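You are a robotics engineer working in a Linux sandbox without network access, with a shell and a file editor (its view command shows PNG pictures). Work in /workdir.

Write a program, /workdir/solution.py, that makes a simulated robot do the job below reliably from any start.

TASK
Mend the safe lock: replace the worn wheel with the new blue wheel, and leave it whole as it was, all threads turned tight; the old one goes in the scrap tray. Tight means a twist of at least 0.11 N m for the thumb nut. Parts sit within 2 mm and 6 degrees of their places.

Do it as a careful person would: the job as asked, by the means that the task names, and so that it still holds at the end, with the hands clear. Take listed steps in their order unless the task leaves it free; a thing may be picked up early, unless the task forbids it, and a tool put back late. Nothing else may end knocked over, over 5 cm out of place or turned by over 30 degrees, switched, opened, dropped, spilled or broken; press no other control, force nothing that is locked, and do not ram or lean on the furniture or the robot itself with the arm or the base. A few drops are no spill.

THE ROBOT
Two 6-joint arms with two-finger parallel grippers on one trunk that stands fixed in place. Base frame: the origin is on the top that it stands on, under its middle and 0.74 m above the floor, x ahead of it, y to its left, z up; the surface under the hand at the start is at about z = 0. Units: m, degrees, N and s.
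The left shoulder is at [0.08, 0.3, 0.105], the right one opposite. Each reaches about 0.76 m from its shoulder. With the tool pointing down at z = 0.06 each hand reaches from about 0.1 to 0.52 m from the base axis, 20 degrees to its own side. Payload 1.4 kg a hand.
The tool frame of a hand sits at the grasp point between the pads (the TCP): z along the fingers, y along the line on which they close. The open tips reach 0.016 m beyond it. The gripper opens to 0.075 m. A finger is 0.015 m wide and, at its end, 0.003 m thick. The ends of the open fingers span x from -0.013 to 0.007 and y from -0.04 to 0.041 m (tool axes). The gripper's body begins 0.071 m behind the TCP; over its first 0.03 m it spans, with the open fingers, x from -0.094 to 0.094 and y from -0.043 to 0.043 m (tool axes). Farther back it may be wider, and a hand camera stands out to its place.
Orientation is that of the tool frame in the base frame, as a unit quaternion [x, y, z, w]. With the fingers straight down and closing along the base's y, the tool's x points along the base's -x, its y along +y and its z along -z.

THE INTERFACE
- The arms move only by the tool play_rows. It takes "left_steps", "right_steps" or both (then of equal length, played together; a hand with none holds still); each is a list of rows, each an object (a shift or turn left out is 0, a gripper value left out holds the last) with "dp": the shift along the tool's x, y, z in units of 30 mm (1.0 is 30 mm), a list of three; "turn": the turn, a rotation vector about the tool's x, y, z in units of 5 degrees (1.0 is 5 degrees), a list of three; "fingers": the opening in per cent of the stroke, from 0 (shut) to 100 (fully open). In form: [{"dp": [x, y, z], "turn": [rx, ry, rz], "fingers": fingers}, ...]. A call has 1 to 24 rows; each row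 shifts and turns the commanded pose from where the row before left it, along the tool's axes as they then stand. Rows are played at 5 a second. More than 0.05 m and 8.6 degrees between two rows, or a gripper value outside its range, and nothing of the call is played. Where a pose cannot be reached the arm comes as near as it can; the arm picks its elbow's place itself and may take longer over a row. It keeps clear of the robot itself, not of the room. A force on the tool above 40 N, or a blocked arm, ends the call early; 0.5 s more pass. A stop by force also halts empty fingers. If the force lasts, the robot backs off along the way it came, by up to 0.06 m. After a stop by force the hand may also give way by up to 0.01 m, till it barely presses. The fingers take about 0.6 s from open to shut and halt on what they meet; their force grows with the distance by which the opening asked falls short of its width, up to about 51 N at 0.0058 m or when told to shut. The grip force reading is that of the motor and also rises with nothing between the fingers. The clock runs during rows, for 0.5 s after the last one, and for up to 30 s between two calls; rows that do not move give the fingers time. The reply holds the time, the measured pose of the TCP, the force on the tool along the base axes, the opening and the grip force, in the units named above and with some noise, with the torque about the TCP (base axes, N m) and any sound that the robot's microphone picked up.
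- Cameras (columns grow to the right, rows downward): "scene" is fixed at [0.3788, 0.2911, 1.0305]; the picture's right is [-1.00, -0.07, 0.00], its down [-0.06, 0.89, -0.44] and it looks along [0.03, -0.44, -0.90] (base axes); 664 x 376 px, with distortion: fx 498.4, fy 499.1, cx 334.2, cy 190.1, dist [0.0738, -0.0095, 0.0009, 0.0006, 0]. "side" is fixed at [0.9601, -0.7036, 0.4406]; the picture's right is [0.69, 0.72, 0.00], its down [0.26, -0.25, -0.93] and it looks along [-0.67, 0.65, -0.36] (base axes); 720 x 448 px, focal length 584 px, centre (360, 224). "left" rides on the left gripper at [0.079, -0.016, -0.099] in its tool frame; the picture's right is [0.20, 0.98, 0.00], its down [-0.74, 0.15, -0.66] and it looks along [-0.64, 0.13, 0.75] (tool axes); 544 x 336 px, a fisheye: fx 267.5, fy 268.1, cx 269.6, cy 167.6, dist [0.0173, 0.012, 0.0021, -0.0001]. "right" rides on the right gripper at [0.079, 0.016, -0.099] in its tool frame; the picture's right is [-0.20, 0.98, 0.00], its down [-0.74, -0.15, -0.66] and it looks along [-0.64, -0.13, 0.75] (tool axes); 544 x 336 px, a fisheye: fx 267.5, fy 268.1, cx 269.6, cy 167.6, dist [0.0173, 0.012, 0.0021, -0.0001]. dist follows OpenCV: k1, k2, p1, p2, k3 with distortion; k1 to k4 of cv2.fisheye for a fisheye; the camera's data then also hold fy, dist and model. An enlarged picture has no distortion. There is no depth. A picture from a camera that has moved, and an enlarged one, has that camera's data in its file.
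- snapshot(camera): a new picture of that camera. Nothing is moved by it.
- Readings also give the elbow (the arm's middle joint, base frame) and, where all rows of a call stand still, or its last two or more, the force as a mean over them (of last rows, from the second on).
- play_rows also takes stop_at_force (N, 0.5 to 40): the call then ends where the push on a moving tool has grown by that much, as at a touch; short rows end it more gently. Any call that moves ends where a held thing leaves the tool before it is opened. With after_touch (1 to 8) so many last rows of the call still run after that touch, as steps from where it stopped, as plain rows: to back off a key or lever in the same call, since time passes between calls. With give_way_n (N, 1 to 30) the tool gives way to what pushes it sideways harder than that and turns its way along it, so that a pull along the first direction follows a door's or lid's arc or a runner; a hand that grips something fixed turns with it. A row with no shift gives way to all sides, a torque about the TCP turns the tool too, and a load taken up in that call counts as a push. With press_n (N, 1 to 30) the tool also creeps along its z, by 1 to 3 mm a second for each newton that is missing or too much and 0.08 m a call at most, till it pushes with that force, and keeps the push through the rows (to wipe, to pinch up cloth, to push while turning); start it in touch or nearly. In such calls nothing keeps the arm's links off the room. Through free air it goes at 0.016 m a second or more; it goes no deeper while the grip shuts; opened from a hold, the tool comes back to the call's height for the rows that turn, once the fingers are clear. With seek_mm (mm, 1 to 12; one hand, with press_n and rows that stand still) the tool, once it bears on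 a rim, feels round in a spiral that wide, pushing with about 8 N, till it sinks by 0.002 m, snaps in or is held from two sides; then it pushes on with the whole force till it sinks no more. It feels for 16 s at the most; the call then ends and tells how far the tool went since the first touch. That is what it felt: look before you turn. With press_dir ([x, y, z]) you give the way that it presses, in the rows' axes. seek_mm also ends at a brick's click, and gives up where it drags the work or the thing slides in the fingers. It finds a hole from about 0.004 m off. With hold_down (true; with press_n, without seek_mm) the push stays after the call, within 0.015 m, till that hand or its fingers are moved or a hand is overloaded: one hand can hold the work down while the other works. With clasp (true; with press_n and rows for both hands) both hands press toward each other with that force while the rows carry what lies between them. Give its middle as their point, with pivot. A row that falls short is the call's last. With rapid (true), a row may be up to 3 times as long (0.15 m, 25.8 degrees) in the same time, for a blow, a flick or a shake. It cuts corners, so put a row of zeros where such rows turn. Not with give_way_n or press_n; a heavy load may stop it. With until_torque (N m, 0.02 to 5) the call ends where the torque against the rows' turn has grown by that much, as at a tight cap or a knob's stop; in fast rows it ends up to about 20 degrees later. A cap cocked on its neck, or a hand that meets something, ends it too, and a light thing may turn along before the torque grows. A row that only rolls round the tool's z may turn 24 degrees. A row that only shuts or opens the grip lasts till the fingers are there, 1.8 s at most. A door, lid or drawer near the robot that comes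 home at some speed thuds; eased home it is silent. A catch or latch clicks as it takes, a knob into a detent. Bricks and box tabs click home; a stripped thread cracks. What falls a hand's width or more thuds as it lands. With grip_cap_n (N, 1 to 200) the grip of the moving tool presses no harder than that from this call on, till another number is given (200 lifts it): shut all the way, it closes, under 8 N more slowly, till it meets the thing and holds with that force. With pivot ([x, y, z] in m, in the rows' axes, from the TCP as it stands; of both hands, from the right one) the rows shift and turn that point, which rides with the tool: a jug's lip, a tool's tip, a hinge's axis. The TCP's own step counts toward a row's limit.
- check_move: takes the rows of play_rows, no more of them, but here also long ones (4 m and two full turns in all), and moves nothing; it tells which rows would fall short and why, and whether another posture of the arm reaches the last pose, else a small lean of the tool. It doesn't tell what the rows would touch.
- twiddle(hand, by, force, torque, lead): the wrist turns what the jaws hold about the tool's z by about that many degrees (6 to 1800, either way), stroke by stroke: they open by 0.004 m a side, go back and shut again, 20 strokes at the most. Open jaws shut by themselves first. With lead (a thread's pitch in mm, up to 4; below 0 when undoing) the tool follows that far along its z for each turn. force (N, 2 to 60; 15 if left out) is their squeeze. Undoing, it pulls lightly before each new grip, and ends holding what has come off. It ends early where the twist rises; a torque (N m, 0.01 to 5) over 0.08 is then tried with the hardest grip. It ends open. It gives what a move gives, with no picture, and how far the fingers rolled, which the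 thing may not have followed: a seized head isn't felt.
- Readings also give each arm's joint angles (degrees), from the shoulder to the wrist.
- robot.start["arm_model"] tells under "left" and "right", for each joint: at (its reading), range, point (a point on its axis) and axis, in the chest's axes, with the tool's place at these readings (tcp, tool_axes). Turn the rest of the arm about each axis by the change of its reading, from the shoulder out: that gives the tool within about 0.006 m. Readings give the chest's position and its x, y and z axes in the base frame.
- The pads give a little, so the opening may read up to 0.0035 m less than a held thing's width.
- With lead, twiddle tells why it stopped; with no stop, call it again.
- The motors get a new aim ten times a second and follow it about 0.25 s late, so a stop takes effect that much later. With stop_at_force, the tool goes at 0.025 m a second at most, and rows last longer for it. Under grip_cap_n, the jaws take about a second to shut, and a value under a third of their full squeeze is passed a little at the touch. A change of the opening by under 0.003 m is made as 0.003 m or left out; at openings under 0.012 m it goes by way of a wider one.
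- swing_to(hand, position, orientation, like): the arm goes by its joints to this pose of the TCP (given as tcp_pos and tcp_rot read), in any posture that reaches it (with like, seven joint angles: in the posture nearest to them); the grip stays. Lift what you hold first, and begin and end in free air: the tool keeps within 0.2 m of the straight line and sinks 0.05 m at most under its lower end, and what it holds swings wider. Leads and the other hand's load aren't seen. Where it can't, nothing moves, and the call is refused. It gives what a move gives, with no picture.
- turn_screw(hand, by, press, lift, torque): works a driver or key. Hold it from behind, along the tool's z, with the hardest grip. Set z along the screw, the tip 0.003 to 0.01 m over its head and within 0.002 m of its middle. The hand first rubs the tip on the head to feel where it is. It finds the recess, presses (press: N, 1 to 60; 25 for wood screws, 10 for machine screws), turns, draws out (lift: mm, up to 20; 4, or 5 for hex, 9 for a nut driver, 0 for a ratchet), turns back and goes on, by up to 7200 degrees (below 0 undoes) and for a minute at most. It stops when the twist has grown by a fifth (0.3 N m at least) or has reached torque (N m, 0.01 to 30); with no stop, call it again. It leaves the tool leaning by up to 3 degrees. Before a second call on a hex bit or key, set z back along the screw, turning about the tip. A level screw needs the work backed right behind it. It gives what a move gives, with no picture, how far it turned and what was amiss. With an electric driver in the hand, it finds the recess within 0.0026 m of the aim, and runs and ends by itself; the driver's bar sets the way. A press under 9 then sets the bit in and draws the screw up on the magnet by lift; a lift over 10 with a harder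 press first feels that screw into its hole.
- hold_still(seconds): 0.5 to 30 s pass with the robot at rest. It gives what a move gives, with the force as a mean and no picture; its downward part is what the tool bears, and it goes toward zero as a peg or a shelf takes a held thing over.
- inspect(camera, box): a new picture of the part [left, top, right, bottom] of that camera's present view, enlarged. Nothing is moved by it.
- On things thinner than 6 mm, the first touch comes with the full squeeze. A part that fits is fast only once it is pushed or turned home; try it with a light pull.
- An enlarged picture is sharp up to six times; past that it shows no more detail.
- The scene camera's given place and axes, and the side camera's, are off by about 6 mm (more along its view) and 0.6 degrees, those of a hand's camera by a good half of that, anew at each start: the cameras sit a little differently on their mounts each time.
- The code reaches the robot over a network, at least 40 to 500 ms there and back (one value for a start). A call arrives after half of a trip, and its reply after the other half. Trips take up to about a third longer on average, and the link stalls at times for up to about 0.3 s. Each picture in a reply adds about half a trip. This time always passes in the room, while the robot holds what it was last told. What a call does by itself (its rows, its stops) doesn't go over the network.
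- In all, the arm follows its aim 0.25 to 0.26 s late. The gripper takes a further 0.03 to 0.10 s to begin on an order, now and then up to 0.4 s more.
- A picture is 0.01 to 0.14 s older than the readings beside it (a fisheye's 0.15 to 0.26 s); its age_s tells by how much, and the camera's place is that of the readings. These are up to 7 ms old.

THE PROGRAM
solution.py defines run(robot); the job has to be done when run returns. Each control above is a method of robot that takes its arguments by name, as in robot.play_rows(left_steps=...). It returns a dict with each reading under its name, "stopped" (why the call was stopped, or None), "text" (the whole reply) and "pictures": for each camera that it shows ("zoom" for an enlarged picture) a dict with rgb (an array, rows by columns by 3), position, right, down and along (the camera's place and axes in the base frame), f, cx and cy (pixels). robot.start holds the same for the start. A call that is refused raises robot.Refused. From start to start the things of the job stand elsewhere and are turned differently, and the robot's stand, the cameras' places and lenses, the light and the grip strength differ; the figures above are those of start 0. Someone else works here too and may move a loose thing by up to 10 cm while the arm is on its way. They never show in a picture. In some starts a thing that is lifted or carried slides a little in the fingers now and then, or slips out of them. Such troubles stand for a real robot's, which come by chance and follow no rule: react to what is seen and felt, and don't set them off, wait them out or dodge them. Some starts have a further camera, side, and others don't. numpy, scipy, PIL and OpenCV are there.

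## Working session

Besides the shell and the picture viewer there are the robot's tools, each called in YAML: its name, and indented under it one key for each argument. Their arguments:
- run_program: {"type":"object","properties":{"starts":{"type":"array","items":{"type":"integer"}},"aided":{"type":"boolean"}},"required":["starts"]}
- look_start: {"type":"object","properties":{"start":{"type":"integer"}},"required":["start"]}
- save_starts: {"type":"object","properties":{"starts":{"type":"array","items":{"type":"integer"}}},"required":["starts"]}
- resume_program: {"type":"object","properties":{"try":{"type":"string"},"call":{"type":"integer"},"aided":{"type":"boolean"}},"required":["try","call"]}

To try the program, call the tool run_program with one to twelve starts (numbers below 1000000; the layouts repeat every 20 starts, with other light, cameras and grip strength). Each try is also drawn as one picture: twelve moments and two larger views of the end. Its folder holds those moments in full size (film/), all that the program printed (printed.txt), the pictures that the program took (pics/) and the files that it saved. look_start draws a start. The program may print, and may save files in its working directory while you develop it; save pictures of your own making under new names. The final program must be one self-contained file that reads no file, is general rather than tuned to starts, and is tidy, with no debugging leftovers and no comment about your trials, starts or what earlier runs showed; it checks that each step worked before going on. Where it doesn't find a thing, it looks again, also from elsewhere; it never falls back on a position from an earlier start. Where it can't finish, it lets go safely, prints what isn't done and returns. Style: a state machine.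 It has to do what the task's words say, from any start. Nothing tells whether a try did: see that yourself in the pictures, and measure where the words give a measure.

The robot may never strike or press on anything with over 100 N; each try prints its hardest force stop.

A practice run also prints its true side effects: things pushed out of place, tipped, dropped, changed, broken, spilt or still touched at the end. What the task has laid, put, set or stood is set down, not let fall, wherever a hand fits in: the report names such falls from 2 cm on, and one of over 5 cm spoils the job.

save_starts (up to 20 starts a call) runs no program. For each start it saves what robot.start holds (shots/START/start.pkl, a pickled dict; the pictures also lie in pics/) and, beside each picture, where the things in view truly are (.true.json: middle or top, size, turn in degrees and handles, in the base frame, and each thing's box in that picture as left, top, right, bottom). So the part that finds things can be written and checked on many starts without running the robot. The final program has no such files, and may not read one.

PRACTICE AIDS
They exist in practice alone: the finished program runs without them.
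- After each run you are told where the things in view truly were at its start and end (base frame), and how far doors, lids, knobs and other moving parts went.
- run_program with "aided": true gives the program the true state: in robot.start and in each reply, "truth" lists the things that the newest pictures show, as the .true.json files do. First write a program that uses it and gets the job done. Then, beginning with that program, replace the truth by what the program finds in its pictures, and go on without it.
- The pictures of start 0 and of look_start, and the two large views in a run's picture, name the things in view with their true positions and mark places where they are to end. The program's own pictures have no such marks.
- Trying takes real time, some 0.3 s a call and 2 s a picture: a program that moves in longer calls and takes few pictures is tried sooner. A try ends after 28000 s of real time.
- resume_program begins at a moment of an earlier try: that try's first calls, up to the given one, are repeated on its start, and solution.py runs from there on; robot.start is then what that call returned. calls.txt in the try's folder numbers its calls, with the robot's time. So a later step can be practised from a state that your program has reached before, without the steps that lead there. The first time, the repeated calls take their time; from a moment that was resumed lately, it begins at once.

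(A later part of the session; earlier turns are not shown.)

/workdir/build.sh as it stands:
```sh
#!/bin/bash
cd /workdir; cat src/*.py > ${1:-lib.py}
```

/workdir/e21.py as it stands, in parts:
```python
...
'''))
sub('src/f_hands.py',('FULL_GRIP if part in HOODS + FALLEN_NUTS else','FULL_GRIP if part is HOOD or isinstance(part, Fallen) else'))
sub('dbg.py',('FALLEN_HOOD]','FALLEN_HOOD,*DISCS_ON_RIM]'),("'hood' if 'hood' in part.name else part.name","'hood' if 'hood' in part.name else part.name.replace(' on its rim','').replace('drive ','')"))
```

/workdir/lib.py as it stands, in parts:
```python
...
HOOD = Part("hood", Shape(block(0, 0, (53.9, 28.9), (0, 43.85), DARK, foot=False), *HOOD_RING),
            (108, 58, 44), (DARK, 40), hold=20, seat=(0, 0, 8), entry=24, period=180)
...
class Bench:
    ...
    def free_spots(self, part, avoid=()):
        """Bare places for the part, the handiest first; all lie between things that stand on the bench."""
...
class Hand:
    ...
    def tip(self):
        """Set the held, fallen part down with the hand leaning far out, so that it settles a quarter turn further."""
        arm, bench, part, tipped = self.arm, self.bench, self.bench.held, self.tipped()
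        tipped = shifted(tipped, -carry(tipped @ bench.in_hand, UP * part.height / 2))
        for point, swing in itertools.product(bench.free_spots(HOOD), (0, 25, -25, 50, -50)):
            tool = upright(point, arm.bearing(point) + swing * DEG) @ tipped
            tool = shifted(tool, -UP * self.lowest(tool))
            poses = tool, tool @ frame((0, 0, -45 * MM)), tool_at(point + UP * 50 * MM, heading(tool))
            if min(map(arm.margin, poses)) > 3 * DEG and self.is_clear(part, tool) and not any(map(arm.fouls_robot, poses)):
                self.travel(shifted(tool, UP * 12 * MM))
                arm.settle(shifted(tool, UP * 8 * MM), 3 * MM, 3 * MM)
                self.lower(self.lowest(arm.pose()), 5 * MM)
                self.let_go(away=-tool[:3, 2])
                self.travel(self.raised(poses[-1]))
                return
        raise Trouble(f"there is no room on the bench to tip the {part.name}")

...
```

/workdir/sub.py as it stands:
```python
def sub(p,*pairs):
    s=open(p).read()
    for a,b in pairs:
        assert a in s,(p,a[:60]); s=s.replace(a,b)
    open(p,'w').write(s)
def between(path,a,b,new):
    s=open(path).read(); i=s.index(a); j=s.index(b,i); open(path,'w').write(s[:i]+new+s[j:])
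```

```bash
cd /workdir; cat src/e_bench.py src/c_models.py
```

```text
# ---------------------------------------------------------------- what lies where

GOOD_SHARE = 0.6
SEARCH_SPAN = 0.13
GRID_STEP = 5 * MM
GRID = level_grid((0, 0), 0.45, GRID_STEP, 0.0)


class Bench:
    """What is known of the things on the bench, and the ways of seeing them."""

    def __init__(self, robot):
        self.scene, self.arm = SceneCamera(robot), None
        self.places, self.seated, self.doubted = {}, set(), []
        self.held = self.in_hand = self.leaflet = None
        self.once_bare = False

    def seat(self, part):
        return self.places[BASE] @ part.seat

    def held_pose(self):
        return self.arm.pose() @ self.in_hand

    def view(self, eye, points, subjects=()):
        picture, camera = eye.look(points)
        blockers = [(thing.shape, pose) for thing, pose in self.places.items()
                    if thing not in subjects and thing not in (STAND, TRAY)]
        if eye is self.arm:
            tool = camera @ inverse(eye.mount)
            blockers.append((finger_bodies(eye.opening()), tool))
            if self.held and self.held not in subjects:
                blockers.append((self.held.shape, tool @ self.in_hand))
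        return View(picture, camera, blockers)

    def sight_tool(self, room=10 * MM):
        """Where the tool is believed to be, and where it truly is, going by the lock, which is screwed down."""
        lock = self.places[BASE]
        shape = BASE.shape.joined(*((part.shape, inverse(lock) @ pose)
                                    for part, pose in self.places.items() if part in self.seated))
        view = self.view(self.arm, BASE.cage(lock, room), self.seated | {BASE})
        tool, in_sight = view.pose @ inverse(self.arm.mount), len(view.outline(shape, lock)[0])
        if in_sight < 25 and self.held is HOOD:
            return tool, tool
        slack = (10, 10, 10, 3, 3, 3) if in_sight > 150 else (1.5, 1.5, 1.5, 0.3, 0.3, 0.4)
        match = fit(shape, lock, view, slack)
        if match.share < 0.8 and in_sight > 150:
            guesses = scan(shape, lock, view, room + 15 * MM, 2.5 * MM, np.arange(-6, 7, 3) * DEG, best=3)
            rough = [fit(shape, guess, view, slack, 7 * MM).pose for guess in guesses]
            match = best_of([match] + [fit(shape, pose, view, slack) for pose in rough])
        if match.share < GOOD_SHARE:
            raise Trouble("the hand camera does not make out the lock")
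        return tool, lock @ inverse(match.pose) @ tool

    def see_lock(self, room=10 * MM):
        self.arm.learn(*self.sight_tool(room))

    def see_held(self):
        """Learn how the held part sits between the fingers; tells whether it was made out."""
        part = self.held
        view = self.view(self.arm, part.cage(self.held_pose(), 8 * MM), [part])
        tool, shape = view.pose @ inverse(self.arm.mount), Shape().joined((part.shape, self.in_hand))
        match = fit(shape, tool, view, (3, 1, 2, 0.7, 2, 0.5), 3 * MM)
        if match.share < 0.8:
            pad, slides = frame((0, 0, TIP - 4 * MM)), np.arange(0, part.height - part.hold, 3 * MM)
            for pivot, slide in itertools.product((0, -8, 8, -16, 16), slides):
                guess = tool @ pad @ frame((0, 0, slide), turn((0, pivot * DEG, 0))) @ inverse(pad)
                other = fit(shape, guess, view, (4, 1, 4, 0.7, 6, 0.5), 4 * MM)
                match = other if other.count > 1.1 * match.count and other.share > 0.7 else match
        if match.share < 0.5:
            return False
        spin = 0.0 if part.notch is None else notch_turn(view, match.pose @ self.in_hand, part)
        self.in_hand = inverse(tool) @ match.pose @ self.in_hand @ upright((0, 0, 0), spin)
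        if abs(spin) > 10 * DEG:
            raise Trouble(f"the notch of the {part.name} lies elsewhere than thought")
        return True

    def match(self, thing, guess, view, eye, span, any_turn):
        """The best fit of the thing's outline within span of the guess."""
        step = max(span / 16, thing.radius / 35, 0.6 * MM)

        def best_near(start, sway):
            slack = (5, 5, 4 if eye is self.arm else 10, sway, sway, 5 if thing.period else 0.01)
            poses = scan(thing.shape, start, view, span, step, thing.yaws(step, any_turn), best=2)
            poses += [pose @ upright((0, 0, 0), np.pi) for pose in poses if thing.period > np.pi]
            poses += [fit(thing.shape, pose, view, (15, 15, 12, 1.5, 1.5, 5), 16 * MM).pose for pose in poses if thing is TRAY]
            return best_of(fit(thing.shape, pose, view, slack, 2 * MM + step) for pose in poses)

        level = best_near(upright(guess[:3, 3], yaw_of(guess)), 0.7)
        aslant = best_near(guess, 4) if tilt_of(guess) > LEVEL else level
        return aslant if aslant.share > level.share + 0.08 else level

    def recognise(self, thing, guess, eye, span, any_turn=False, least=GOOD_SHARE):
        """Look for the thing within span of the guess, and note its place if it is there."""
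        view = self.view(eye, thing.cage(guess, span + any_turn * (thing.radius - thing.width / 2)), [thing])
        pose, share, count = match = self.match(thing, guess, view, eye, span, any_turn)
        if share < least or count < 0.35 * len(view.outline(thing.shape, pose, clipped=False)[0]):
            return False
        rivals = (self.match(form, guess, view, eye, span + 5 * MM, True)
                  for form in forms_of(thing)[1:] if eye is self.arm and form not in DISCS_ON_RIM)
        if best_of([match, *rivals]) is not match:
            return False
        if eye is not self.arm:
            sight = pose[:3, 3] - view.pose[:3, 3]
            pose = shifted(pose, sight * (guess[2, 3] - pose[2, 3]) / sight[2])
        elif thing.notch is not None:
            pose = pose @ upright((0, 0, 0), notch_turn(view, pose, thing))
        self.places[thing] = pose if tilt_of(pose) > LEVEL and eye is self.arm else upright(pose[:3, 3], yaw_of(pose))
        return True

    def orient_lock(self, lock, eye):
        """The lock's pose with its x toward the bolt, or None if the picture does not tell which end that is."""
        view, votes = self.view(eye, CLOSED_LOCK.cage(lock, 10 * MM)), 0
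        lock = fit(CLOSED_LOCK.shape, lock, view, (10, 10, 10, 1, 1, 2)).pose
        view.blockers = [(HOOD.shape, lock @ HOOD.seat)] + [(nut.shape, lock @ nut.seat) for nut in NUTS]
        ends = {1: lock, -1: lock @ upright((0, 0, 0), np.pi)}
        for way, pose in ends.items():
            bolt, screws = view.hits(Shape(BOLT), pose), view.hits(Shape(*SCREWS[:2]), pose)
            if len(bolt) >= 6 and bolt.mean() > 0.5:
                votes += way
            elif len(bolt) >= 6 and bolt.mean() < 0.25 and screws.sum() > 0.6 * len(screws):
                votes -= way
        return ends.get(np.sign(votes))

    def see(self, thing, span=10 * MM):
        return self.recognise(thing, self.places[thing], self.arm, span)

    def search(self, thing, eye, centre, span):
        """Look over the whole bench round the centre, then closely at the likeliest patches."""
        view = self.view(eye, level_grid(centre, span, span / 2, 0.0).reshape(-1, 3))
        found = patches(view, thing.tint, thing.patch, centre + UP * thing.height, span)
        yaw = yaw_of(self.places.get(BASE, np.eye(4)))
        return any(self.recognise(thing, upright(point - UP * thing.height, yaw), eye, 0.55 * thing.radius, True)
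                   for point in found[:4])

    def find_leaflet(self, eye):
        """Look for the leaflet, which leans back somewhere behind the lock; its frame lies in the middle of its foot."""
        guess = self.places[BASE] @ frame((0, 0.17, 0))
        view = self.view(eye, np.vstack([level_grid(guess[:3, 3], 0.3, 0.3, z) for z in (0, 0.26)]).reshape(-1, 3))
        poses = scan(LEAFLET, guess, view, 0.18, 8 * MM, np.arange(-30, 31, 3) * DEG, best=4)
        match = best_of(fit(LEAFLET, pose @ frame((0, back * MM, 0)), view, (15, 15, 1, 0.5, 0.5, 5), 10 * MM)
                        for pose in poses for back in (-24, -12, 0, 12))
        seen = match.share > GOOD_SHARE and match.count > 200
        self.leaflet = match.pose if seen else self.leaflet
        return seen

    def room_to_leaflet(self, points):
        """How far the nearest of the points is in front of the leaflet or beside it."""
        x, y, z = carry(inverse(self.leaflet), points).T
        return np.maximum(z / 2 - y, abs(x) - LEAFLET_WIDTH / 2).min()

    def may_lie(self, thing, foot):
        """Whether the thing can have come to rest there."""
        small = thing not in HOODS
        on_post = small and length(foot[:2] - self.places[BASE][:2, 3]) < 8 * MM
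        lowest, highest = WORN_WHEEL.seat[2, 3] - 2 * MM if on_post else -8 * MM, 20 * MM
        for other, pose in self.places.items():
            if small and other is not thing and isinstance(other, Part) and length((foot - pose[:3, 3]) * (1, 1, 2)) < 8 * MM:
                return False
            if other not in (thing, TRAY, *self.seated) and other.distance(pose, foot) <= 0:
                lowest = lowest if thing is NEW_WHEEL and other is STAND else max(lowest, pose[2, 3] + 4 * MM)
                highest = max(highest, pose[2, 3] + other.height + 4 * MM)
        highest = 16 * MM if thing in DISCS_ON_RIM else highest
        doubted = any(length(foot - place) < 20 * MM for place in self.doubted)
        return lowest < foot[2] < highest and self.room_to_leaflet(foot) > 0 and not doubted

    def guesses(self, form, view, yaw, middle, span, count):
        """The likeliest poses of the form on the level of the middle, within span of it."""
        step = max(2 * MM, form.radius / 14)
        if form in FALLEN_NUTS:
            feet = patches(view, form.tint, form.patch, middle + UP * form.hold, span) - UP * form.hold
            return [scan(form.shape, upright(foot), view, 6 * step, step, form.yaws(step / 2, True))[0]
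                    for foot in [foot for foot in feet if self.may_lie(form, foot)][:count // 2]]
        poses = scan(form.shape, upright(middle, yaw), view, span, step, form.yaws(step, True), 4 * count)
        return [pose for pose in poses if self.may_lie(form, pose[:3, 3])][:count]

    def look_round(self, thing, eye, pose):
        """Look round that pose for a thing that was moved or has dropped; gives the form in which it lies.

        It most likely lies level, less likely aslant, and least likely stands on a thin rim.
        """
        centre, near, forms = pose[:3, 3], eye is self.arm, forms_of(thing)
        view = self.view(eye, level_grid(centre, SEARCH_SPAN, SEARCH_SPAN / 2, 0.0).reshape(-1, 3))
        areas = [(centre + UP * 2 * MM, SEARCH_SPAN, 6)]
        for base, level in (STAND, 12), (BASE, 8), (BASE, 21), (BASE, 36), (BASE, 52):
            middle = self.places[base][:3, 3] + UP * level * MM
            if near and thing is not TRAY and length(centre - middle) < SEARCH_SPAN + base.radius:
                areas.append((middle, base.length / 2, 2))
        guesses = functools.cache(lambda form: sum((self.guesses(form, view, yaw_of(pose), *area) for area in areas), []))
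        level, aslant = [np.zeros(3)], [turn(UP * k * 60 * DEG) @ (25 * DEG, 0, 0) for k in range(6)]
        rounds = [([form for form in forms if form not in DISCS_ON_RIM], level, 0.7),
                  (HOODS if thing is HOOD else [thing], aslant, 15), (set(forms) & set(DISCS_ON_RIM), level, 0.7)]
        for tried, leans, sway in rounds if near else rounds[:1]:
            candidates = []
            for form, guess in ((form, guess) for form in tried for guess in guesses(form)):
                slack = (8, 8, 4, sway, sway, 8 if form.period else 0.01)
                rough = best_of(fit(form.shape, guess @ frame(axes=turn(lean)), view, slack, 5 * MM) for lean in leans)
                place, share, count = fit(form.shape, rough.pose, view, slack, 3 * MM)
                facing = unit(view.pose[:3, 3] - place[:3, 3]) @ place[:3, 2]
                if share > 0.5 and count > 30 and facing > 0.45 and self.may_lie(form, place[:3, 3]):
                    candidates.append((count * share, form, place))
            for _, form, place in sorted(candidates, key=lambda one: -one[0])[:2 + len(tried)]:
                least = GOOD_SHARE if form in FALLEN_NUTS else 0.85 if form in DISCS_ON_RIM else 0.75
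                if self.recognise(form, place, eye, 5 * MM, least=least):
                    if self.may_lie(form, self.places[form][:3, 3]):
                        return form
                    del self.places[form]
        return None

    def work_area(self):
        """The grid's points, and which of them lie in front of the lock and in easy reach."""
        points = carry(self.places[BASE], GRID)
        return points, (GRID[..., 1] < 5 * MM) & (length(points) > 0.15) & (abs(self.arm.reach(points) - 0.32) < 0.115)

    def see_bare(self):
        """Which points of the grid have the bench's own colour just now."""
        points, area = self.work_area()
        view = self.view(self.scene, points[area])
        pixels = view.project(points)
        tones = cv2.GaussianBlur(np.log(view.sample(pixels) + 8), (0, 0), 1)
        tones -= np.median(tones[area & view.inside(pixels)], axis=0)
        light = tones.mean(-1)
        bare = view.inside(pixels) & (length(tones - light[..., None]) < 0.11) & (light > -0.6) & (light < 0.3)
        self.once_bare = self.once_bare | bare
        return bare

    def free_spots(self, part, avoid=()):
        """Bare places for the part, the handiest first; all lie between things that stand on the bench."""
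        points, usable = self.work_area()
        standing = [self.arm.pivots[0], self.arm.pivots[0] * (1, -1, 1)]
        for thing in BASE, TRAY, STAND:
            standing.extend(thing.cage(self.places[thing], 0))
        standing = carry(inverse(self.places[BASE]), standing)
        usable &= ((GRID >= standing.min(0)) & (GRID <= standing.max(0)))[..., :2].all(-1)
        room_now, room_once = (cv2.distanceTransform(mask.astype(np.uint8), cv2.DIST_L2, 5) * GRID_STEP
                               for mask in (self.see_bare(), self.once_bare))
        usable &= room_once > part.radius
        for thing, pose in self.places.items():
            usable &= thing.distance(pose, points) > part.radius + 20 * MM
        cost = length(GRID) + 0.3 * (room_now < part.radius)
        given = list(avoid)
        for point in points[usable][np.argsort(cost[usable])]:
            if all(length(point - other) > 18 * MM for other in given):
                given.append(point)
                yield point


# ---------------------------------------------------------------- the things of the job

class Thing:
    """Something on the bench. Its frame lies at its foot; measures are given in mm.

    patch: the tint and radius of a patch on its top that gives it away from afar.
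    period: the turn in degrees after which it looks the same; 0 for a round thing.
    """

    notch = None

    def __init__(self, name, shape, size, patch, period=0):
        self.name, self.shape, self.period = name, shape, period * DEG
        self.length, self.width, self.height = np.multiply(size, MM)
        self.tint, self.patch = patch[0], patch[1] * MM
        self.radius = np.hypot(self.length, self.width) / 2 if period else self.width / 2

    def distance(self, pose, points):
        """How far the points are from its footprint, seen from above."""
        local = carry(inverse(pose), points)[..., :2]
        if not self.period:
            return length(local) - self.radius
        return length(np.maximum(abs(local) - (self.length / 2, self.width / 2), 0))

    def yaws(self, step, any_turn):
        """The turns at which to try its outline in a scan with that step."""
        sway = self.period / 2 if any_turn else min(self.period, 12 * DEG)
        return np.linspace(-sway, sway, 2 * int(sway * self.radius / (3 * step)) + 1)

    def cage(self, pose, room):
        """Corners of a box that holds it with room to spare."""
        x, y = self.length / 2 + room, self.width / 2 + room
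        return carry(pose, list(itertools.product((-x, x), (-y, y), (0, self.height))))


class Part(Thing):
    """A loose part of the lock.

    hold: how far over its foot the fingertips take it; seat: its place in the lock;
    entry: the height of its foot at which its hole meets the post or stud;
    notch: the width and depth of the notch in its rim, and the angle in degrees at which it lies.
    """

    def __init__(self, name, shape, size, patch, hold, seat, entry, notch=None, period=0):
        super().__init__(name, shape, size, patch, period)
        self.hold, self.entry, self.seat = hold * MM, entry * MM, frame(np.multiply(seat, MM))
        self.notch = None if notch is None else np.multiply(notch, (MM, MM, DEG))


def mark(x, y, radius, height, tint):
    return disc(x, y, radius, (height, height), tint)


def wheel(name, body, face, patch, level, notch_angle):
    shape = Shape(disc(0, 0, 23, (0.1, 7), body), mark(0, 0, 15, 7, face), mark(0, 0, 6.4, 7, ANY))
    return Part(name, shape, (46, 46, 7), patch, hold=1.5, seat=(0, 0, level), entry=48, notch=(6, 4, notch_angle))


class Fallen(Part):
    """A part that has come to rest some other way up, with its own top toward axis.

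    grasps: those from which the hand can bring it nearer to upright, by leaning out by tipping degrees.
    """

    def __init__(self, name, shape, size, patch, hold, period, axis, tipping, grasps):
        super().__init__(name, shape, size, patch, hold, (0, 0, 0), 65, None, period)
        self.axis, self.tipping, self.grasps = np.array(axis), tipping * DEG, [inverse(tool) for tool in grasps]


def toppled(shape, position, degrees):
    return Shape().joined((shape, frame(np.multiply(position, MM), turn(np.multiply(degrees, DEG)))))


def on_rim(name, part, thickness, period):
    across = part.width / MM
    hold, shape = across / 2 - 4.5, toppled(part.shape, (-thickness / 2, 0, across / 2), (0, 90, 0))
    return Fallen(name + " on its rim", shape, (thickness, across, across), (part.tint, part.patch / MM), hold, period,
                  axis=(1, 0, 0), tipping=47, grasps=[tool_at(UP * hold * MM, 0, lean * DEG) for lean in (-15, 0)])


NUT_SHAPE = Shape(disc(0, 0, 12.5, (4.2, 12.7), ANY, crease=ANY), disc(0, 0, 6.4, (0, 4.2), ANY, crease=ANY),
                  mark(0, 0, 2.85, 12.7, ANY), mark(0, 0, 2.85, 0, ANY))
NUTS = [Part(name, NUT_SHAPE, (25, 25, 12.7), (BRASS, 12), hold=4, seat=(x, 0, 52), entry=65)
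        for name, x in (("outer thumb nut", -42), ("bolt-side thumb nut", 42))]
FALLEN_NUTS = [
    Fallen("thumb nut on its head", toppled(NUT_SHAPE, (0, 0, 12.7), (0, 180, 0)), (25, 25, 12.7), (BRASS, 12),
           hold=1.2, period=0, axis=(0, 0, -1), tipping=47,
           grasps=[upright((0, 0, 0), yaw * DEG) @ tool_at((-3 * MM, 0, 4.3 * MM), 0, -34 * DEG) for yaw in range(0, 360, 20)]),
    on_rim("thumb nut", NUTS[0], 17, period=360)]
HOOD_RING = mark(0, 0, 7, 44.3, BRASS), mark(0, 0, 4.9, 44.3, opposite(BRASS))
HOOD = Part("hood", Shape(block(0, 0, (53.9, 28.9), (0, 43.85), DARK, foot=False), *HOOD_RING),
            (108, 58, 44), (DARK, 40), hold=20, seat=(0, 0, 8), entry=24, period=180)
FALLEN_HOOD = Fallen("hood on its side", toppled(Shape(*HOOD_RING), (0, -21.9, 28.9), (-90, 0, 0)).joined(
                         (Shape(block(0, 0, (53.9, 21.9), (0, 57.8), DARK)), frame())), (108, 44, 58), (DARK, 40),
                     hold=44, period=360, axis=(0, 1, 0), tipping=62, grasps=[tool_at(UP * 44 * MM, yaw) for yaw in (0, np.pi)])
HOODS = [HOOD, FALLEN_HOOD]
CAM = Part("drive cam", Shape(disc(0, 0, 16.9, (0.5, 7.8), ANY, crease=ANY), mark(0, 0, 6.4, 7.8, ANY)),
           (34, 34, 7.8), (ANY, 17), hold=2.2, seat=(0, 0, 40), entry=48, notch=(8, 4, 0))
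SPACER = Part("spacer", Shape(disc(0, 0, 13, (0, 4), ANY), mark(0, 0, 6.4, 4, ANY)),
              (26, 26, 4), (ANY, 13), hold=0.5, seat=(0, 0, 28.9), entry=48)
RED_WHEEL = wheel("red wheel", GOLD, RED, (RED, 12), 32.9, 220)
WORN_WHEEL = wheel("worn wheel", ANY, ANY, (DARK, 23), 21.6, 140)
NEW_WHEEL = wheel("blue wheel", GOLD, BLUE, (BLUE, 9), 21.6, 140)
DISCS = [CAM, SPACER, RED_WHEEL, WORN_WHEEL, NEW_WHEEL]
DISCS_ON_RIM = [on_rim(part.name, part, part.height / MM, period=180) for part in DISCS]

BOLT = block(51.7, 0, (20.2, 11.8), (8, 16), BRASS, foot=False)
SCREWS = [mark(x, y, 4.45, 9.3, BRIGHT) for x in (84, -84) for y in (-37, 37)]
BASE = Thing("lock", Shape(block(0, 0, (94.85, 47.75), (0, 7.8), GREEN), *SCREWS, BOLT,
                           disc(0, 0, 23, (10.4, 17.3), BRASS), mark(0, 0, 15, 17.3, GREEN),
                           disc(0, 0, 13, (17.5, 21.5), ANY),
                           disc(0, 0, 6, (21.5, 46.4), ANY, foot=False), disc(0, 0, 5, (46.4, 48), None),
                           *(disc(x, 0, 2.5, (8, 52), None) for x in (-42, 42)),
                           *(disc(x, 0, 2.5, (52, 63.5), BRIGHT, foot=False) for x in (-42, 42))),
             (190, 96, 65), (BRASS, 12), period=360)
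CLOSED_LOCK = Thing("lock", BASE.shape.joined(*((part.shape, part.seat) for part in (HOOD, *NUTS))),
                    (190, 96, 65), (BRASS, 12), period=180)
TRAY = Thing("scrap tray", Shape(block(0, 0, (69.3, 54.3), (0, 30), RED, rounding=12)),
             (140, 110, 30), (RED, 50), period=180)
STAND = Thing("stand", Shape(disc(0, 0, 42, (0, 12), None)), (84, 84, 12), (ANY, 30))
LEAFLET_PRINT = Shape(block(0, 152.5, (210, 152.5), (0, 0), BRIGHT), block(124, 47, (68.5, 35.5), (0, 0), DARK))
LEAFLET = Shape().joined((LEAFLET_PRINT, frame(axes=turn((60 * DEG, 0, 0)))))
LEAFLET_WIDTH = 420 * MM
TRAY_FLOOR = 4 * MM
POST_TOP = 48 * MM


def forms_of(thing):
    """The thing itself, then the other ways in which it can lie."""
    for forms in HOODS, *([nut, *FALLEN_NUTS] for nut in NUTS), *zip(DISCS, DISCS_ON_RIM):
        if thing in forms:
            return [thing] + [form for form in forms if form is not thing]
    return [thing]
```

```bash
cd /workdir; ls runs | tail -8; tail -40 runs/062_start270/printed.txt | cut -c1-170; cat dbg.py
```

```text
059_start269
059_start270
059_start275
059_start276
060_start260
061_start275
062_start270
063_start260
TROUBLE: there is no room on the bench to tip the spacer on its rim (call 1615)
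TROUBLE: there is no room on the bench to tip the spacer on its rim (call 1618)
TROUBLE: there is no room on the bench to tip the spacer on its rim (call 1621)
TROUBLE: there is no room on the bench to tip the spacer on its rim (call 1624)
TROUBLE: there is no room on the bench to tip the spacer on its rim (call 1627)
TROUBLE: there is no room on the bench to tip the spacer on its rim (call 1630)
END t 2321.9 calls 1630
"""dev wrapper: runs lib.run with logging; pickles the job at each state for resuming."""
import sys,os,pickle,copyreg,time,traceback,functools
os.environ['OMP_NUM_THREADS']=os.environ['OPENBLAS_NUM_THREADS']='1'
sys.path.insert(0,'/workdir')
import numpy as np, cv2
cv2.setNumThreads(1)
import lib
from lib import *
import tools
np.set_printoptions(suppress=True,linewidth=200,precision=1)
THINGS=[*NUTS,HOOD,CAM,SPACER,RED_WHEEL,WORN_WHEEL,NEW_WHEEL,BASE,CLOSED_LOCK,TRAY,STAND,*FALLEN_NUTS,FALLEN_HOOD,*DISCS_ON_RIM]
def thing(i): return THINGS[i]
for c in (Thing,Part,Fallen): copyreg.pickle(c,lambda t:(thing,(THINGS.index(t),)))
def six(d): return np.r_[d[:3]/MM,d[3:]/DEG]
class Proxy:
    def __init__(s,r,n=0): s.r,s.n,s.t,s.truth,s.pic,s.start,s.Refused=r,n,0,[],0,r.start,r.Refused
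    def __reduce__(s): return (int,())
    def __getattr__(s,k):
        f=getattr(s.r,k)
        def call(**kw):
            s.n+=1; out=f(**kw); s.t=out.get('t',s.t); s.truth=out.get('truth',s.truth); s.pic+=bool(out.get('pictures'))
            extra={k:v for k,v in out.items() if not k.startswith(('right_','left_','chest','stop','right joints allow','left joints allow')) and k not in('pictures','text','t','truth') and v and 'would fall' not in k}
            if extra: print('   !',s.n,extra)
            return out
        return call
NOTE=[""]; R=None; FITS=[]; VIEWS=[]
def tru(part=None):
    key={'outer thumb nut':'nut','bolt-side thumb nut':'nut','drive cam':'cam'}.get(part.name,'nut' if 'nut' in part.name else 'hood' if 'hood' in part.name else part.name.replace(' on its rim','').replace('drive ','')) if part else ''
    return ' '.join(f"<{t['name'][:6]} {np.array(t['centre'])*1000} y{t.get('yaw')} t{t.get('tilt')}>" for t in R.truth if 'centre' in t and key in t['name'] and not any(w in t['name'] for w in('box','leaflet')))
def wrap(cls,name,after):
    f=getattr(cls,name)
    @functools.wraps(f)
    def g(self,*a,**k):
        n0=len(FITS); before=after(self,None,None,a,True); out='raised'
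        try: out=f(self,*a,**k); return out
        finally: after(self,out,before,a,False,FITS[n0:])
    setattr(cls,name,g)
def best(fits): 
    m=best_of(fits) if fits else None; note,NOTE[0]=NOTE[0],''
    return f'{m.share:.2f}/{m.count}'+(f'x{len(fits)}' if len(fits)>2 else '')+' '+note if m else '-'
def install():
    fit0=lib.fit
    def fit(shape,guess,view,*a):
        m=fit0(shape,guess,view,*a); FITS.append(m); VIEWS[:]=max(VIEWS*(bool(VIEWS) and VIEWS[0][0] is view)+[(view,shape,m.pose,m.count*m.share)],key=lambda x:x[3]),; return m
    view0=Bench.view; os.makedirs('vw',exist_ok=True)
    def view(b,eye,points,subjects=()):
        v=view0(b,eye,points,subjects); a=b.arm
        pickle.dump(dict(jpg=cv2.imencode('.jpg',v.image.astype(np.uint8),[1,96])[1],f=v.f,centre=v.centre,pose=v.pose,hand=eye is a,subjects=list(subjects),places=b.places,seated=b.seated,held=b.held,in_hand=b.in_hand,mount=a and a.mount,opening=a and a.opening(),state=STATE[0],truth=R.truth),open(f'vw/{R.n}.pkl','wb'))
        return v
    Bench.view=view
    lib.fit=fit
    notch0=lib.notch_turn
    def notch(*a):
        out=notch0(*a); NOTE[0]=f'n{out/DEG:.1f}'; return out
    lib.notch_turn=notch
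    def shot(tag):
        if VIEWS:
            v,s,p,_=VIEWS[0]; cv2.imwrite(f'bad_{R.n}_{tag}.jpg',tools.draw(v,(s,p))[...,::-1])
    def lock(b,out,before,a,pre,fits=()):
        if pre: return
        ok=not isinstance(out,str)
        print(f'    lock {best(fits)}',six(difference(out[1],out[0])) if ok else out,*(('held-seat',six(difference(out[1]@b.in_hand,b.seat(b.held)))) if ok and b.held else ()),f'#{R.n}')
        out='' if ok else out
        if out=='raised' or max(m.share for m in fits)<.72: shot('lock')
    def held(b,out,before,a,pre,fits=()):
        if pre: return b.in_hand
        print(f'    held {best(fits)}',six(difference(b.in_hand,before)),f'#{R.n}')
        if out=='raised' or max(m.share for m in fits)<.7: shot('held')
    def rec(b,out,before,a,pre,fits=()):
        if pre: return
        th=a[0]; p=b.places.get(th)
        print(f'    see {th.name[:9] if not isinstance(th,Fallen) else 'its '+th.name[-4:]} {type(a[2]).__name__[:3]} {out} {best(fits)}',*((p[:3,3]/MM,f'y{yaw_of(p)/DEG:.1f} t{tilt_of(p)/DEG:.0f}','d',six(difference(p,a[1]))[:3]) if out is True else (a[1][:3,3]/MM,)),tru(th),f'#{R.n}')
        if out is not True or max(m.share for m in fits)<.7: shot('see')
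    def lower(h,out,before,a,pre,fits=()):
        if pre: return
        b=h.bench; print('    lower',*(('drift',six(h.drift)[[0,1,5]]) if a[1]==7*MM else ()),np.array(a)/MM,'short',out if out=='raised' else round(out/MM,1),'at',b.held_pose()[:3,3]/MM,'F',h.arm.reply[h.arm.side+'_force'])
    def grip(a,out,before,args,pre,fits=()):
        if not pre and (STATE[0] not in('loosen','run_down') or args[0]==CARRYING_GRIP): print('    grip',a.reply[a.side+'_grip_force'],round(a.opening()/MM,1),'tips',carry(a.pose(),(0,0,TIP))/MM,'h',round(heading(a.pose())/DEG),'tilt',round(tilt_of(a.pose())/DEG),'F',a.reply[a.side+'_force'])
    def free(h,out,before,a,pre,fits=()):
        if pre: return print(f'{h.arm.twist():.2f}',end=' ')
        if out: print('free')
    def unpinch(h,out,before,a,pre,fits=()):
        if pre and STATE[0]=='run_down': print(f'{h.arm.twist():.2f}',end=' ')
        if not pre and STATE[0]=='tighten' and R.truth:
            R.snapshot(camera=h.arm.side); print('YAW',[x['yaw'] for x in R.truth if x['name']=='thumb nut' and x['centre'][2]>.05])
    def friction(a,out,before,args,pre,fits=()):
        if not pre: print('    drag',(a.drag/DEG*10).round(),'droop',(a.droop/DEG*10).round(),'offs',a.offsets[:6]/DEG,a.offsets[6:]/MM)
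    def mount(a,out,before,args,pre,fits=()):
        if not pre: print('    mount',best(fits),(out[0]-a.read_mount)[:3,3]/MM)
    for c,n,f in((Bench,'sight_tool',lock),(Bench,'see_held',held),(Bench,'recognise',rec),(Hand,'lower',lower),(Arm,'squeeze',grip),(Hand,'comes_free',free),(Hand,'unpinch_nut',unpinch),(Arm,'find_friction',friction),(Arm,'find_mount',mount)): wrap(c,n,f)
    settle0=Arm.settle; miss0=Arm.joint_miss; LAGS=[]
    def joint_miss(a):
        m=miss0(a); LAGS.append((m,difference(a.pose(),a.goal))); return m
    def settle(a,*args,**k):
        LAGS.clear(); ok=settle0(a,*args,**k)
        if not ok:
            print('    UNSETTLED',R.n,'q',a.posture/DEG,'droop',a.droop/DEG)
            for m,d in LAGS: print('       lag',m/DEG,'miss',d[:3]/MM)
        return ok
    Arm.settle,Arm.joint_miss=settle,joint_miss
    leaf0=Bench.find_leaflet
    def leaf(b,eye):
        n0=len(FITS); ok=leaf0(b,eye); d=inverse(b.places[BASE])@b.leaflet; print('    leaflet',ok,best(FITS[n0:]),d[:2,3]/MM,round(yaw_of(d)/DEG,1)); return ok
    Bench.find_leaflet=leaf
    hits0=View.hits
    def hits(v,*a):
        h=hits0(v,*a); print('    hits',h.sum(),len(h)); return h
    View.hits=hits
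    twist0=Arm.twist
    def twist(a):
        v=twist0(a)
        if STATE[0]=='tighten': print(v,end=',')
        return v
    Arm.twist=twist
STATE=['']
def main(robot,saved=None,stop=None,prepare=None,most=10):
    global R
    install(); R=Proxy(robot); screen=sys.stdout; sys.stdout=open('log.txt','w',buffering=1)
    if saved:
        job,name,R.n=pickle.load(open(saved,'rb')); job.bench.scene.robot=R; reply=R.hold_still(seconds=0.5)
        for a in job.arms: a.robot,a.reply=R,reply
        state=getattr(job,name); job.hand.__dict__.setdefault('drift',np.zeros(6)); job.__dict__.setdefault('astray',False); job.__dict__.setdefault('further_turns',NUTS*2); job.__dict__.setdefault('lost_at',{}); job.hand.__dict__.setdefault('setbacks',0); job.bench.__dict__.setdefault('doubted',[])
        for a in job.arms: a.limits[ELBOW,0]=LEAST_BEND
        if hasattr(job,'turned'): job.undone=job.turned; job.idle_twists=job.idle_twist; job.__dict__.setdefault('thread',max(job.turned.values()))
    else: job=Job(R); state=job.find_lock
    if prepare: state=prepare(job,R) or state
    os.makedirs('st',exist_ok=True); troubles=Counter()
    while state:
        STATE[0]=name=state.__name__
        if name not in('next_move','step_done'):
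            print(f'\n[{name} {job.steps[0][0].name if job.steps else ""}] t={R.t:.0f} call={R.n} cpu={time.process_time():.0f}'.lstrip('\n' if name not in('tighten','check_nut') else ''),flush=True)
            for a in job.arms: a.lens=dict(a.lens,rgb=np.zeros(a.lens['rgb'].shape[:2],bool)); a.reply={k:v for k,v in a.reply.items() if k!='pictures'}
            job.bench.scene.lens=dict(job.bench.scene.lens,rgb=np.zeros(job.bench.scene.lens['rgb'].shape[:2],bool))
            pickle.dump((job,name,R.n),open(f'st/{R.n}.pkl','wb'))
            if stop and stop(job,name): break
        try: state=state()
        except (Trouble,robot.Refused) as t:
            print(f'TROUBLE: {t} (call {R.n})'); troubles[tuple(job.steps[:1])]+=getattr(t,'weight',1)
            state=job.recover if max(troubles.values())<=most else None
        except Exception: traceback.print_exc(file=sys.stdout); break
    np.set_printoptions(precision=1); print('END t',R.t,'calls',R.n); R.snapshot(camera='scene'); print(tru())
    sys.stdout=screen; L=open('log.txt').read().split('\n')
    print(*[l[:130] for l in L if l.startswith(('TROUBLE','END','Trace'))][-7:],sep='\n')
    return job
```

```bash
cd /workdir; cat src/d_arm.py
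```

```text
# ---------------------------------------------------------------- the arm

FULL_OPENING = 75 * MM
TURNING_JOINTS = [0, 1, 3, 4, 5, 6]
ELBOW, LEAST_BEND = 2, 28 * DEG
RUN_UP = np.array([0.45, -0.8, -1.0, 1.2, 1.0, 1.0]) * DEG
# Corners of the hand in mm: its body up to the wrist's motor, whichever way that is rolled; the camera on its stalk.
BODY_CORNERS = np.r_[list(itertools.product((-100, -42, 15), (-46, 46), (-71,))),
                     turn(UP * np.arange(16)[:, None] * 22.5 * DEG) @ (100, 0, 0) + (-44, 0, -150)]
CAMERA_CORNERS = np.r_[list(itertools.product((68, 108), (-34, 34), (-89, -128))), [(0, 0, -120)]]
HAND_BODY = Shape(Wedge(BODY_CORNERS), Wedge(CAMERA_CORNERS))


@functools.lru_cache
def finger_bodies(opening, sweep=0.0):
    """The room that the fingers take up, also while they open further by sweep."""
    sections = (16.2, -5.5, 2.6), (-11, -40, 7.5), (-52, -95, 25)
    return Shape(*(Wedge([(x, side * (opening / 2 / MM + y), z) for z, back, thick in pair
                          for x in (7, back) for y in (0, thick + sweep / 2 / MM)])
                   for side in (-1, 1) for pair in (sections[:2], sections[1:])))


def hand_bodies(opening, sweep=0.0):
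    return finger_bodies(opening, sweep).joined((HAND_BODY, np.eye(4)))


def finger_outlines(opening):
    lines = (((4.5, 0, 16.24), (-3.5, 0, 16.24), (0, 1, 0), 12), ((-6.7, 0, 14.3), (-21.9, 0.11, -2.84), (0, 1, 0), 24),
             ((6.37, 3.26, 13), (6.37, 6.66, -7), (0, -1, 0), 30), ((6.4, 1.2, 16), (6.4, 2, 16), (0, 0, -1), 4))
    out = np.array([0, opening / 2 / MM, 0])
    return Shape(*(Line((out + start) * mirror, (out + end) * mirror, np.multiply(inward, mirror), count, opposite(LIT))
                   for mirror in ((1, 1, 1), (1, -1, 1)) for start, end, inward, count in lines))


def row_between(start, goal):
    step = inverse(start) @ goal
    return {"dp": (step[:3, 3] / 0.03).tolist(), "turn": (turn_vector(step) / (5 * DEG)).tolist()}


def box_round(points, camera, lens):
    """The part of a camera's present view that holds these points."""
    local = carry(inverse(camera), points)
    radius = length(local[:, :2])[:, None] + 1e-9
    if lens.get("model") == "fisheye":
        angle = np.arctan2(radius, local[:, 2:])
        spread = angle * (1 + lens["dist"][0] * angle ** 2 + lens["dist"][1] * angle ** 4)
    else:
        spread = radius / np.maximum(local[:, 2:], 0.01)
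        spread *= 1 + lens.get("dist", [0])[0] * np.minimum(spread, 1) ** 2
    pixels = local[:, :2] / radius * spread * lens["f"] + (lens["cx"], lens["cy"])
    size = np.array(lens["rgb"].shape[1::-1])
    low, high = np.clip(pixels.min(0), 0, size), np.clip(pixels.max(0), 0, size)
    half = np.maximum(high - low, size / 4) / 2
    middle = np.clip((low + high) / 2, half, size - half)
    return [int(edge) for edge in np.r_[middle - half, middle + half]]


class SceneCamera:
    def __init__(self, robot):
        self.robot, self.lens = robot, robot.start["pictures"]["scene"]

    def look(self, points):
        """An enlarged picture of these points, and the camera's pose."""
        box = box_round(points, camera_pose(self.lens), self.lens)
        picture = self.robot.inspect(camera="scene", box=box)["pictures"]["zoom"]
        return picture, camera_pose(picture)


class Arm:
    """One arm with its hand camera. Poses are true ones: what the pictures have taught is applied to the readings."""

    def __init__(self, robot, side):
        self.robot, self.side, self.reply = robot, side, robot.start
        model, chest = robot.start["arm_model"][side], np.array(robot.start["chest position"])
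        self.rest = np.array(model["at"])[TURNING_JOINTS] * DEG
        self.limits = np.array(model["range"])[TURNING_JOINTS] * DEG + np.array([1, -1]) * DEG
        self.limits[ELBOW, 0] = LEAST_BEND
        self.pivots = np.array(model["point"])[TURNING_JOINTS] + chest
        self.axes = unit(np.array(model["axis"])[TURNING_JOINTS])
        self.tool = frame(model["tcp"] + chest, Rotation.from_matrix(np.array(model["tool_axes"]).T).as_matrix())
        self.lens = robot.start["pictures"][side]
        self.read_mount = self.mount = inverse(self.reading()) @ camera_pose(self.lens)
        self.offsets, self.residue = np.zeros(9), np.zeros(6)
        self.doubt = np.diag(np.r_[np.array([0.8, 0.8, 0.8, 2.5, 2.5, 2]) * DEG, np.array([15, 15, 4]) * MM] ** 2)
        self.drag = np.array([0.25, 0.45, 0.4, 0.55, 0.6, 0.45]) * DEG
        self.droop = self.usual_droop = np.zeros(6)
        self.lose_aim()

    # -- readings and kinematics

    def reading(self):
        return frame(self.reply[self.side + "_tcp_pos"], Rotation.from_quat(self.reply[self.side + "_tcp_rot"]).as_matrix())

    def angles(self):
        return np.array(self.reply[self.side + "_joint angles"])[TURNING_JOINTS] * DEG

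    def opening(self):
        return self.reply[self.side + "_gripper_width"]

    def twist(self):
        return self.reply[self.side + "_moment"][2]

    def chain(self, angles):
        """The tool's pose as it would be read at these joint angles, and how each joint moves it."""
        pose, pivots, axes = np.eye(4), [], []
        for pivot, axis, swing in zip(self.pivots, self.axes, turn(self.axes * (angles - self.rest)[:, None])):
            pivots.append(carry(pose, pivot))
            axes.append(pose[:3, :3] @ axis)
            pose = pose @ frame(pivot - swing @ pivot, swing)
        pose = pose @ self.tool
        return pose, np.c_[np.cross(axes, pose[:3, 3] - np.array(pivots)), axes].T

    def error_basis(self, angles):
        return np.c_[self.chain(angles)[1], np.eye(6)[:, :3]]

    def corrected(self, reading, angles):
        return nudged(reading, self.error_basis(angles) @ self.offsets + self.residue)

    def pose(self):
        return self.corrected(self.reading(), self.angles())

    def learn(self, believed, true):
        """Take in that the tool, believed to be at one pose, was seen to be at another."""
        basis = self.error_basis(self.angles())
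        surprise = difference(true, believed) + self.residue
        noise = np.diag(np.repeat([1.0 * MM, 0.25 * DEG], 3) ** 2)
        gain = self.doubt @ basis.T @ np.linalg.inv(basis @ self.doubt @ basis.T + noise)
        self.offsets = self.offsets + gain @ surprise
        self.doubt = self.doubt - gain @ basis @ self.doubt
        self.residue = surprise - basis @ gain @ surprise
        self.goal = self.corrected(self.chain(self.posture)[0], self.posture)

    def reach(self, points):
        return length(points[..., :2] - self.pivots[0, :2])

    def bearing(self, point):
        away = point[:2] - self.pivots[0, :2]
        return np.arctan2(away[1], away[0])

    def roll(self, pose):
        return wrapped(heading(pose) - self.bearing(pose[:3, 3]))

    def solve(self, goal, seed=None):
        """Joint angles that bring the tool to the goal; out of reach, the tool leans before it falls short."""
        if seed is None:
            seed = np.array([self.bearing(goal[:3, 3]), 25 * DEG, 80 * DEG, 75 * DEG, 90 * DEG, self.roll(goal)])
            seed[[0, 5]] *= np.sign(self.axes[[0, 5], 2])
        angles, weights = np.clip(seed, *self.limits.T), np.repeat([1, 0.02], 3)
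        for _ in range(60):
            pose, slopes = self.chain(angles)
            miss = difference(goal, nudged(pose, np.c_[slopes, np.eye(6)[:, :3]] @ self.offsets + self.residue))
            free = np.ones(6, bool)
            for _ in range(2):
                weighted = slopes * weights[:, None] * free
                step = np.linalg.solve(weighted.T @ weighted + 1e-6 * np.eye(6), weighted.T @ (miss * weights))
                free &= abs(np.clip(angles + step, *self.limits.T) - angles) > 1e-9
            angles = np.clip(angles + step * min(1, 0.25 / (abs(step).max() + 1e-9)), *self.limits.T)
            if abs(step).max() < 1e-4:
                break
        return angles, miss

    def margin(self, goal):
        """The least room, as an angle, that any joint has left at the goal; below 0 if it is out of reach."""
        angles, miss = self.solve(goal)
        short = length(miss[:3]) / 0.05 + length(miss[3:])
        return -short if short > 0.1 * DEG else abs(angles[:, None] - self.limits).min()

    def fouls_robot(self, goal):
        """Whether the robot's body or its other arm is in the way of the goal, or nearly so."""
        across = -goal[1, 3] * np.sign(self.pivots[0, 1])
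        if length(goal[:2, 3]) > 0.16 and across < 0.08 and tilt_of(goal) < 2 * LEVEL:
            return False
        nearer = shifted(goal, -unit(goal[:3, 3] * (1, 1, 0)) * 6 * MM)
        aims = [self.aim] + [self.chain(self.solve(pose)[0])[0] for pose in (shifted(goal, UP * 0.06), nearer)]
        answer = self.robot.check_move(**{self.side + "_steps": list(map(row_between, aims, aims[1:]))})
        return "would meet" in answer["text"]

    # -- motion

    def play(self, aims, opening=None, **options):
        """Command the tool through these poses, one a row."""
        for first in range(0, len(aims), 24):
            rows = []
            for aim in aims[first:first + 24]:
                rows.append(row_between(self.aim, aim))
                if opening is not None:
                    rows[-1]["fingers"] = float(np.clip(opening / FULL_OPENING * 100, 0, 100))
                self.aim = aim
            self.reply = self.robot.play_rows(**{self.side + "_steps": rows}, **options)
            self.check_aim()

    def check_aim(self):
        """A call that was stopped, or that ran out of reach, has left the command elsewhere than meant."""
        stopped, miss = self.reply["stopped"], length(difference(self.aim, self.reading())[:3])
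        if stopped or miss > 30 * MM or any("out of reach" in name for name in self.reply):
            self.lose_aim()
            if stopped or miss > 10 * MM:
                raise Trouble(f"the arm ended {miss / MM:.0f} mm from its aim: {stopped or 'it could not follow'}")

    def lose_aim(self):
        """After a call that left the command somewhere unknown, go on from where the tool is."""
        self.aim, self.goal, self.aim_known = self.reading(), self.pose(), False
        self.posture, self.running = self.angles(), np.zeros(6)

    def regain_aim(self):
        """In free air, set the command outright to where the tool is; reckoned row by row, it drifts."""
        place, rotation, angles = (self.reply[self.side + name] for name in ("_tcp_pos", "_tcp_rot", "_joint angles"))
        try:
            reply = self.robot.swing_to(hand=self.side, position=place, orientation=rotation, like=angles)
        except self.robot.Refused:
            return
        self.lose_aim()
        self.reply, self.aim_known, self.droop = reply, True, self.usual_droop

    def route(self, start, goal, stride, swing):
        """Poses along an arc round the shoulder; the tool turns the way round that the wrist can go."""
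        sweep = wrapped(self.bearing(goal[:3, 3]) - self.bearing(start[:3, 3]))
        spin = self.roll(goal) - self.roll(start) + sweep
        lean = turn_vector(turn(-UP * spin) @ goal[:3, :3] @ start[:3, :3].T)
        first, last = start[:3, 3] - self.pivots[0], turn(-UP * sweep) @ (goal[:3, 3] - self.pivots[0])
        count = int(max(length(goal[:3, 3] - start[:3, 3]) / stride, np.hypot(spin, length(lean)) / swing)) + 1
        return [frame(self.pivots[0] + turn(UP * sweep * share) @ (first + (last - first) * share),
                      turn(UP * spin * share) @ turn(lean * share) @ start[:3, :3])
                for share in np.arange(1, count + 1) / count]

    def follow(self, postures, **options):
        """Run through joint postures, leading each joint by what its friction holds it back."""
        aims = [self.aim]
        for angles in postures:
            self.running = np.clip(self.running + (angles - self.posture) / (0.15 * DEG), -1, 1)
            self.posture = angles
            led = self.chain(np.clip(angles + self.running * self.drag + self.droop, *self.limits.T))[0]
            last, step = aims[-1], difference(led, aims[-1])
            size = max(length(step[:3]) / (48 * MM), length(step[3:]) / (8.5 * DEG))
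            count = int(size / (3 if options.get("rapid") else 1)) + 1
            aims += [nudged(last, step * (k + 1) / count) for k in range(count)]
        self.play(aims[1:], **options)

    def move(self, *goals, stride=25 * MM, swing=6.5 * DEG, **options):
        """Go through the goals, by this much of a shift and a turn in a row."""
        postures = [self.posture]
        for goal in goals:
            for pose in self.route(self.goal, goal, stride, swing):
                postures.append(self.solve(pose, postures[-1])[0])
            self.goal = goal
        self.follow(postures[1:], **options)

    def shift(self, vector, stride=4 * MM, **options):
        self.move(shifted(self.goal, vector), stride=stride, **options)

    def relax(self):
        """Take the push off whatever the tool touches."""
        self.goal = self.pose()
        self.posture, self.running = self.solve(self.goal, self.posture)[0], np.zeros(6)
        self.follow([self.posture])

    def open_to(self, opening):
        self.play([self.aim], opening)

    def squeeze(self, force):
        self.play([self.aim], 0, grip_cap_n=force)

    def joint_miss(self):
        """How far each joint is short of the posture that it was sent to."""
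        wanted, slopes = self.chain(self.posture)
        return np.linalg.lstsq(slopes, difference(wanted, self.reading()), rcond=1e-2)[0]

    def ease_to(self, goal, run_up=RUN_UP):
        """Come down on the goal with every joint running one way, so that its friction acts alike each time."""
        if not self.aim_known:
            self.regain_aim()
        angles, self.goal = self.solve(goal, self.posture)[0], goal
        self.follow([angles + run_up * share for share in (1, 1, 0.66, 0.33, 0, 0)])

    def find_friction(self):
        """Approach the present pose from two sides to learn how far the joints trail and droop."""
        goal, misses = self.goal, []
        for way in (-1, 1) * 2:
            self.ease_to(goal, 1.6 * way * RUN_UP)
            misses.append(self.joint_miss())
        trail = (misses[0] + misses[2] - misses[1] - misses[3]) / 4 * np.sign(RUN_UP)
        self.drag = np.clip(self.drag + trail, 0.1 * DEG, 1.5 * DEG)
        self.droop = self.usual_droop = np.clip(self.droop + np.mean(misses, 0), -2 * DEG, 2 * DEG)

    def settle(self, goal, across=0.8 * MM, along=1.0 * MM, tries=6):
        """Ease to the goal, in free air, till the readings show the tool there; tells whether it came near."""
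        for attempt in range(tries):
            self.ease_to(goal)
            lag = self.joint_miss()
            if abs(lag).max() > 2.5 * DEG or abs(self.droop + 0.4 * lag - self.usual_droop).max() > 1.5 * DEG:
                self.lose_aim()
            else:
                self.droop = self.droop + 0.4 * lag
            miss = difference(self.pose(), goal) / (1 + 0.15 * attempt)
            if length(miss[:2]) < across and abs(miss[2]) < along:
                break
        return length(miss[:3]) < 3 * MM

    # -- sight

    def look(self, points):
        """An enlarged picture of these points from the hand camera, and that camera's pose."""
        box = box_round(points, self.pose() @ self.mount, self.lens)
        picture = self.robot.inspect(camera=self.side, box=box)["pictures"]["zoom"]
        return picture, self.corrected(camera_pose(picture) @ inverse(self.read_mount), self.angles()) @ self.mount

    def find_mount(self):
        """How the camera sits on the hand, going by the open fingertips, and what share of their outline was seen."""
        self.reply = self.robot.hold_still(seconds=0.5)
        corners = [(x, y * 52 * MM, z) for x, z in ((10 * MM, 25 * MM), (-15 * MM, -5 * MM)) for y in (-1, 1)]
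        box = box_round(np.array(corners), self.mount, self.lens)
        picture = self.robot.inspect(camera=self.side, box=box)["pictures"]["zoom"]
        self.read_mount = inverse(self.reading()) @ camera_pose(picture)
        view, tips = View(picture, self.read_mount), finger_outlines(self.opening())
        guess = scan(tips, np.eye(4), view, 14 * MM, 0.8 * MM)[0]
        match = fit(tips, guess, view, (4, 4, 4, 0.15, 0.15, 0.15), 2.5 * MM)
        return inverse(match.pose) @ self.read_mount, match.share
```

```bash
cd /workdir; cat > e24.py <<'EOF'
from sub import sub
sub('src/f_hands.py',("""        for point, swing in itertools.product(bench.free_spots(HOOD), (0, 25, -25, 50, -50)):
""","""        spots = [*bench.free_spots(HOOD), *bench.free_spots(part)]
        for point, swing in itertools.product(spots, (0, 25, -25, 50, -50)):
"""))
EOF
python3 e24.py; ./build.sh
grep -n "^\[" runs/062_start270/log.txt | tail -32 | cut -c1-100; ls runs/062_start270/st | sort -n | tail -22 | tr '\n' ' '; awk 'length>120' lib.py | wc -l; awk 'length>125' lib.py | wc -l
```

```text
77:[approach spacer on its rim] t=1211 call=903 cpu=50
79:[find_part spacer on its rim] t=1216 call=909 cpu=50
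191:[recover spacer] t=1725 call=1202 cpu=348
192:[approach spacer] t=1734 call=1205 cpu=348
194:[find_part spacer] t=1741 call=1211 cpu=348
197:[recover spacer on its rim] t=1742 call=1214 cpu=357
198:[approach spacer on its rim] t=1754 call=1217 cpu=357
200:[find_part spacer on its rim] t=1760 call=1223 cpu=357
261:[recover spacer on its rim] t=1932 call=1343 cpu=458
262:[approach spacer on its rim] t=1948 call=1346 cpu=458
264:[find_part spacer on its rim] t=1952 call=1352 cpu=458
323:[recover spacer on its rim] t=2104 call=1465 cpu=541
324:[approach spacer on its rim] t=2117 call=1468 cpu=541
325:[find_part spacer on its rim] t=2117 call=1468 cpu=541
388:[recover spacer on its rim] t=2268 call=1585 cpu=631
389:[approach spacer on its rim] t=2282 call=1588 cpu=631
391:[pick spacer on its rim] t=2291 call=1595 cpu=631
395:[tip spacer on its rim] t=2308 call=1608 cpu=632
397:[recover spacer on its rim] t=2308 call=1609 cpu=632
398:[tip spacer on its rim] t=2310 call=1611 cpu=632
400:[recover spacer on its rim] t=2310 call=1612 cpu=632
401:[tip spacer on its rim] t=2312 call=1614 cpu=632
403:[recover spacer on its rim] t=2312 call=1615 cpu=632
404:[tip spacer on its rim] t=2314 call=1617 cpu=632
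406:[recover spacer on its rim] t=2314 call=1618 cpu=632
407:[tip spacer on its rim] t=2316 call=1620 cpu=632
409:[recover spacer on its rim] t=2316 call=1621 cpu=632
410:[tip spacer on its rim] t=2318 call=1623 cpu=632
412:[recover spacer on its rim] t=2318 call=1624 cpu=632
413:[tip spacer on its rim] t=2320 call=1626 cpu=632
415:[recover spacer on its rim] t=2320 call=1627 cpu=632
416:[tip spacer on its rim] t=2322 call=1629 cpu=632
1346.pkl 1352.pkl 1465.pkl 1468.pkl 1585.pkl 1588.pkl 1595.pkl 1608.pkl 1609.pkl 1611.pkl 1612.pkl 1614.pkl 1615.pkl 1617.pkl 1618.pkl 1620.pkl 1621.pkl 1623.pkl 1624.pkl 1626.pkl 1627.pkl 1629.pkl 12
4
```

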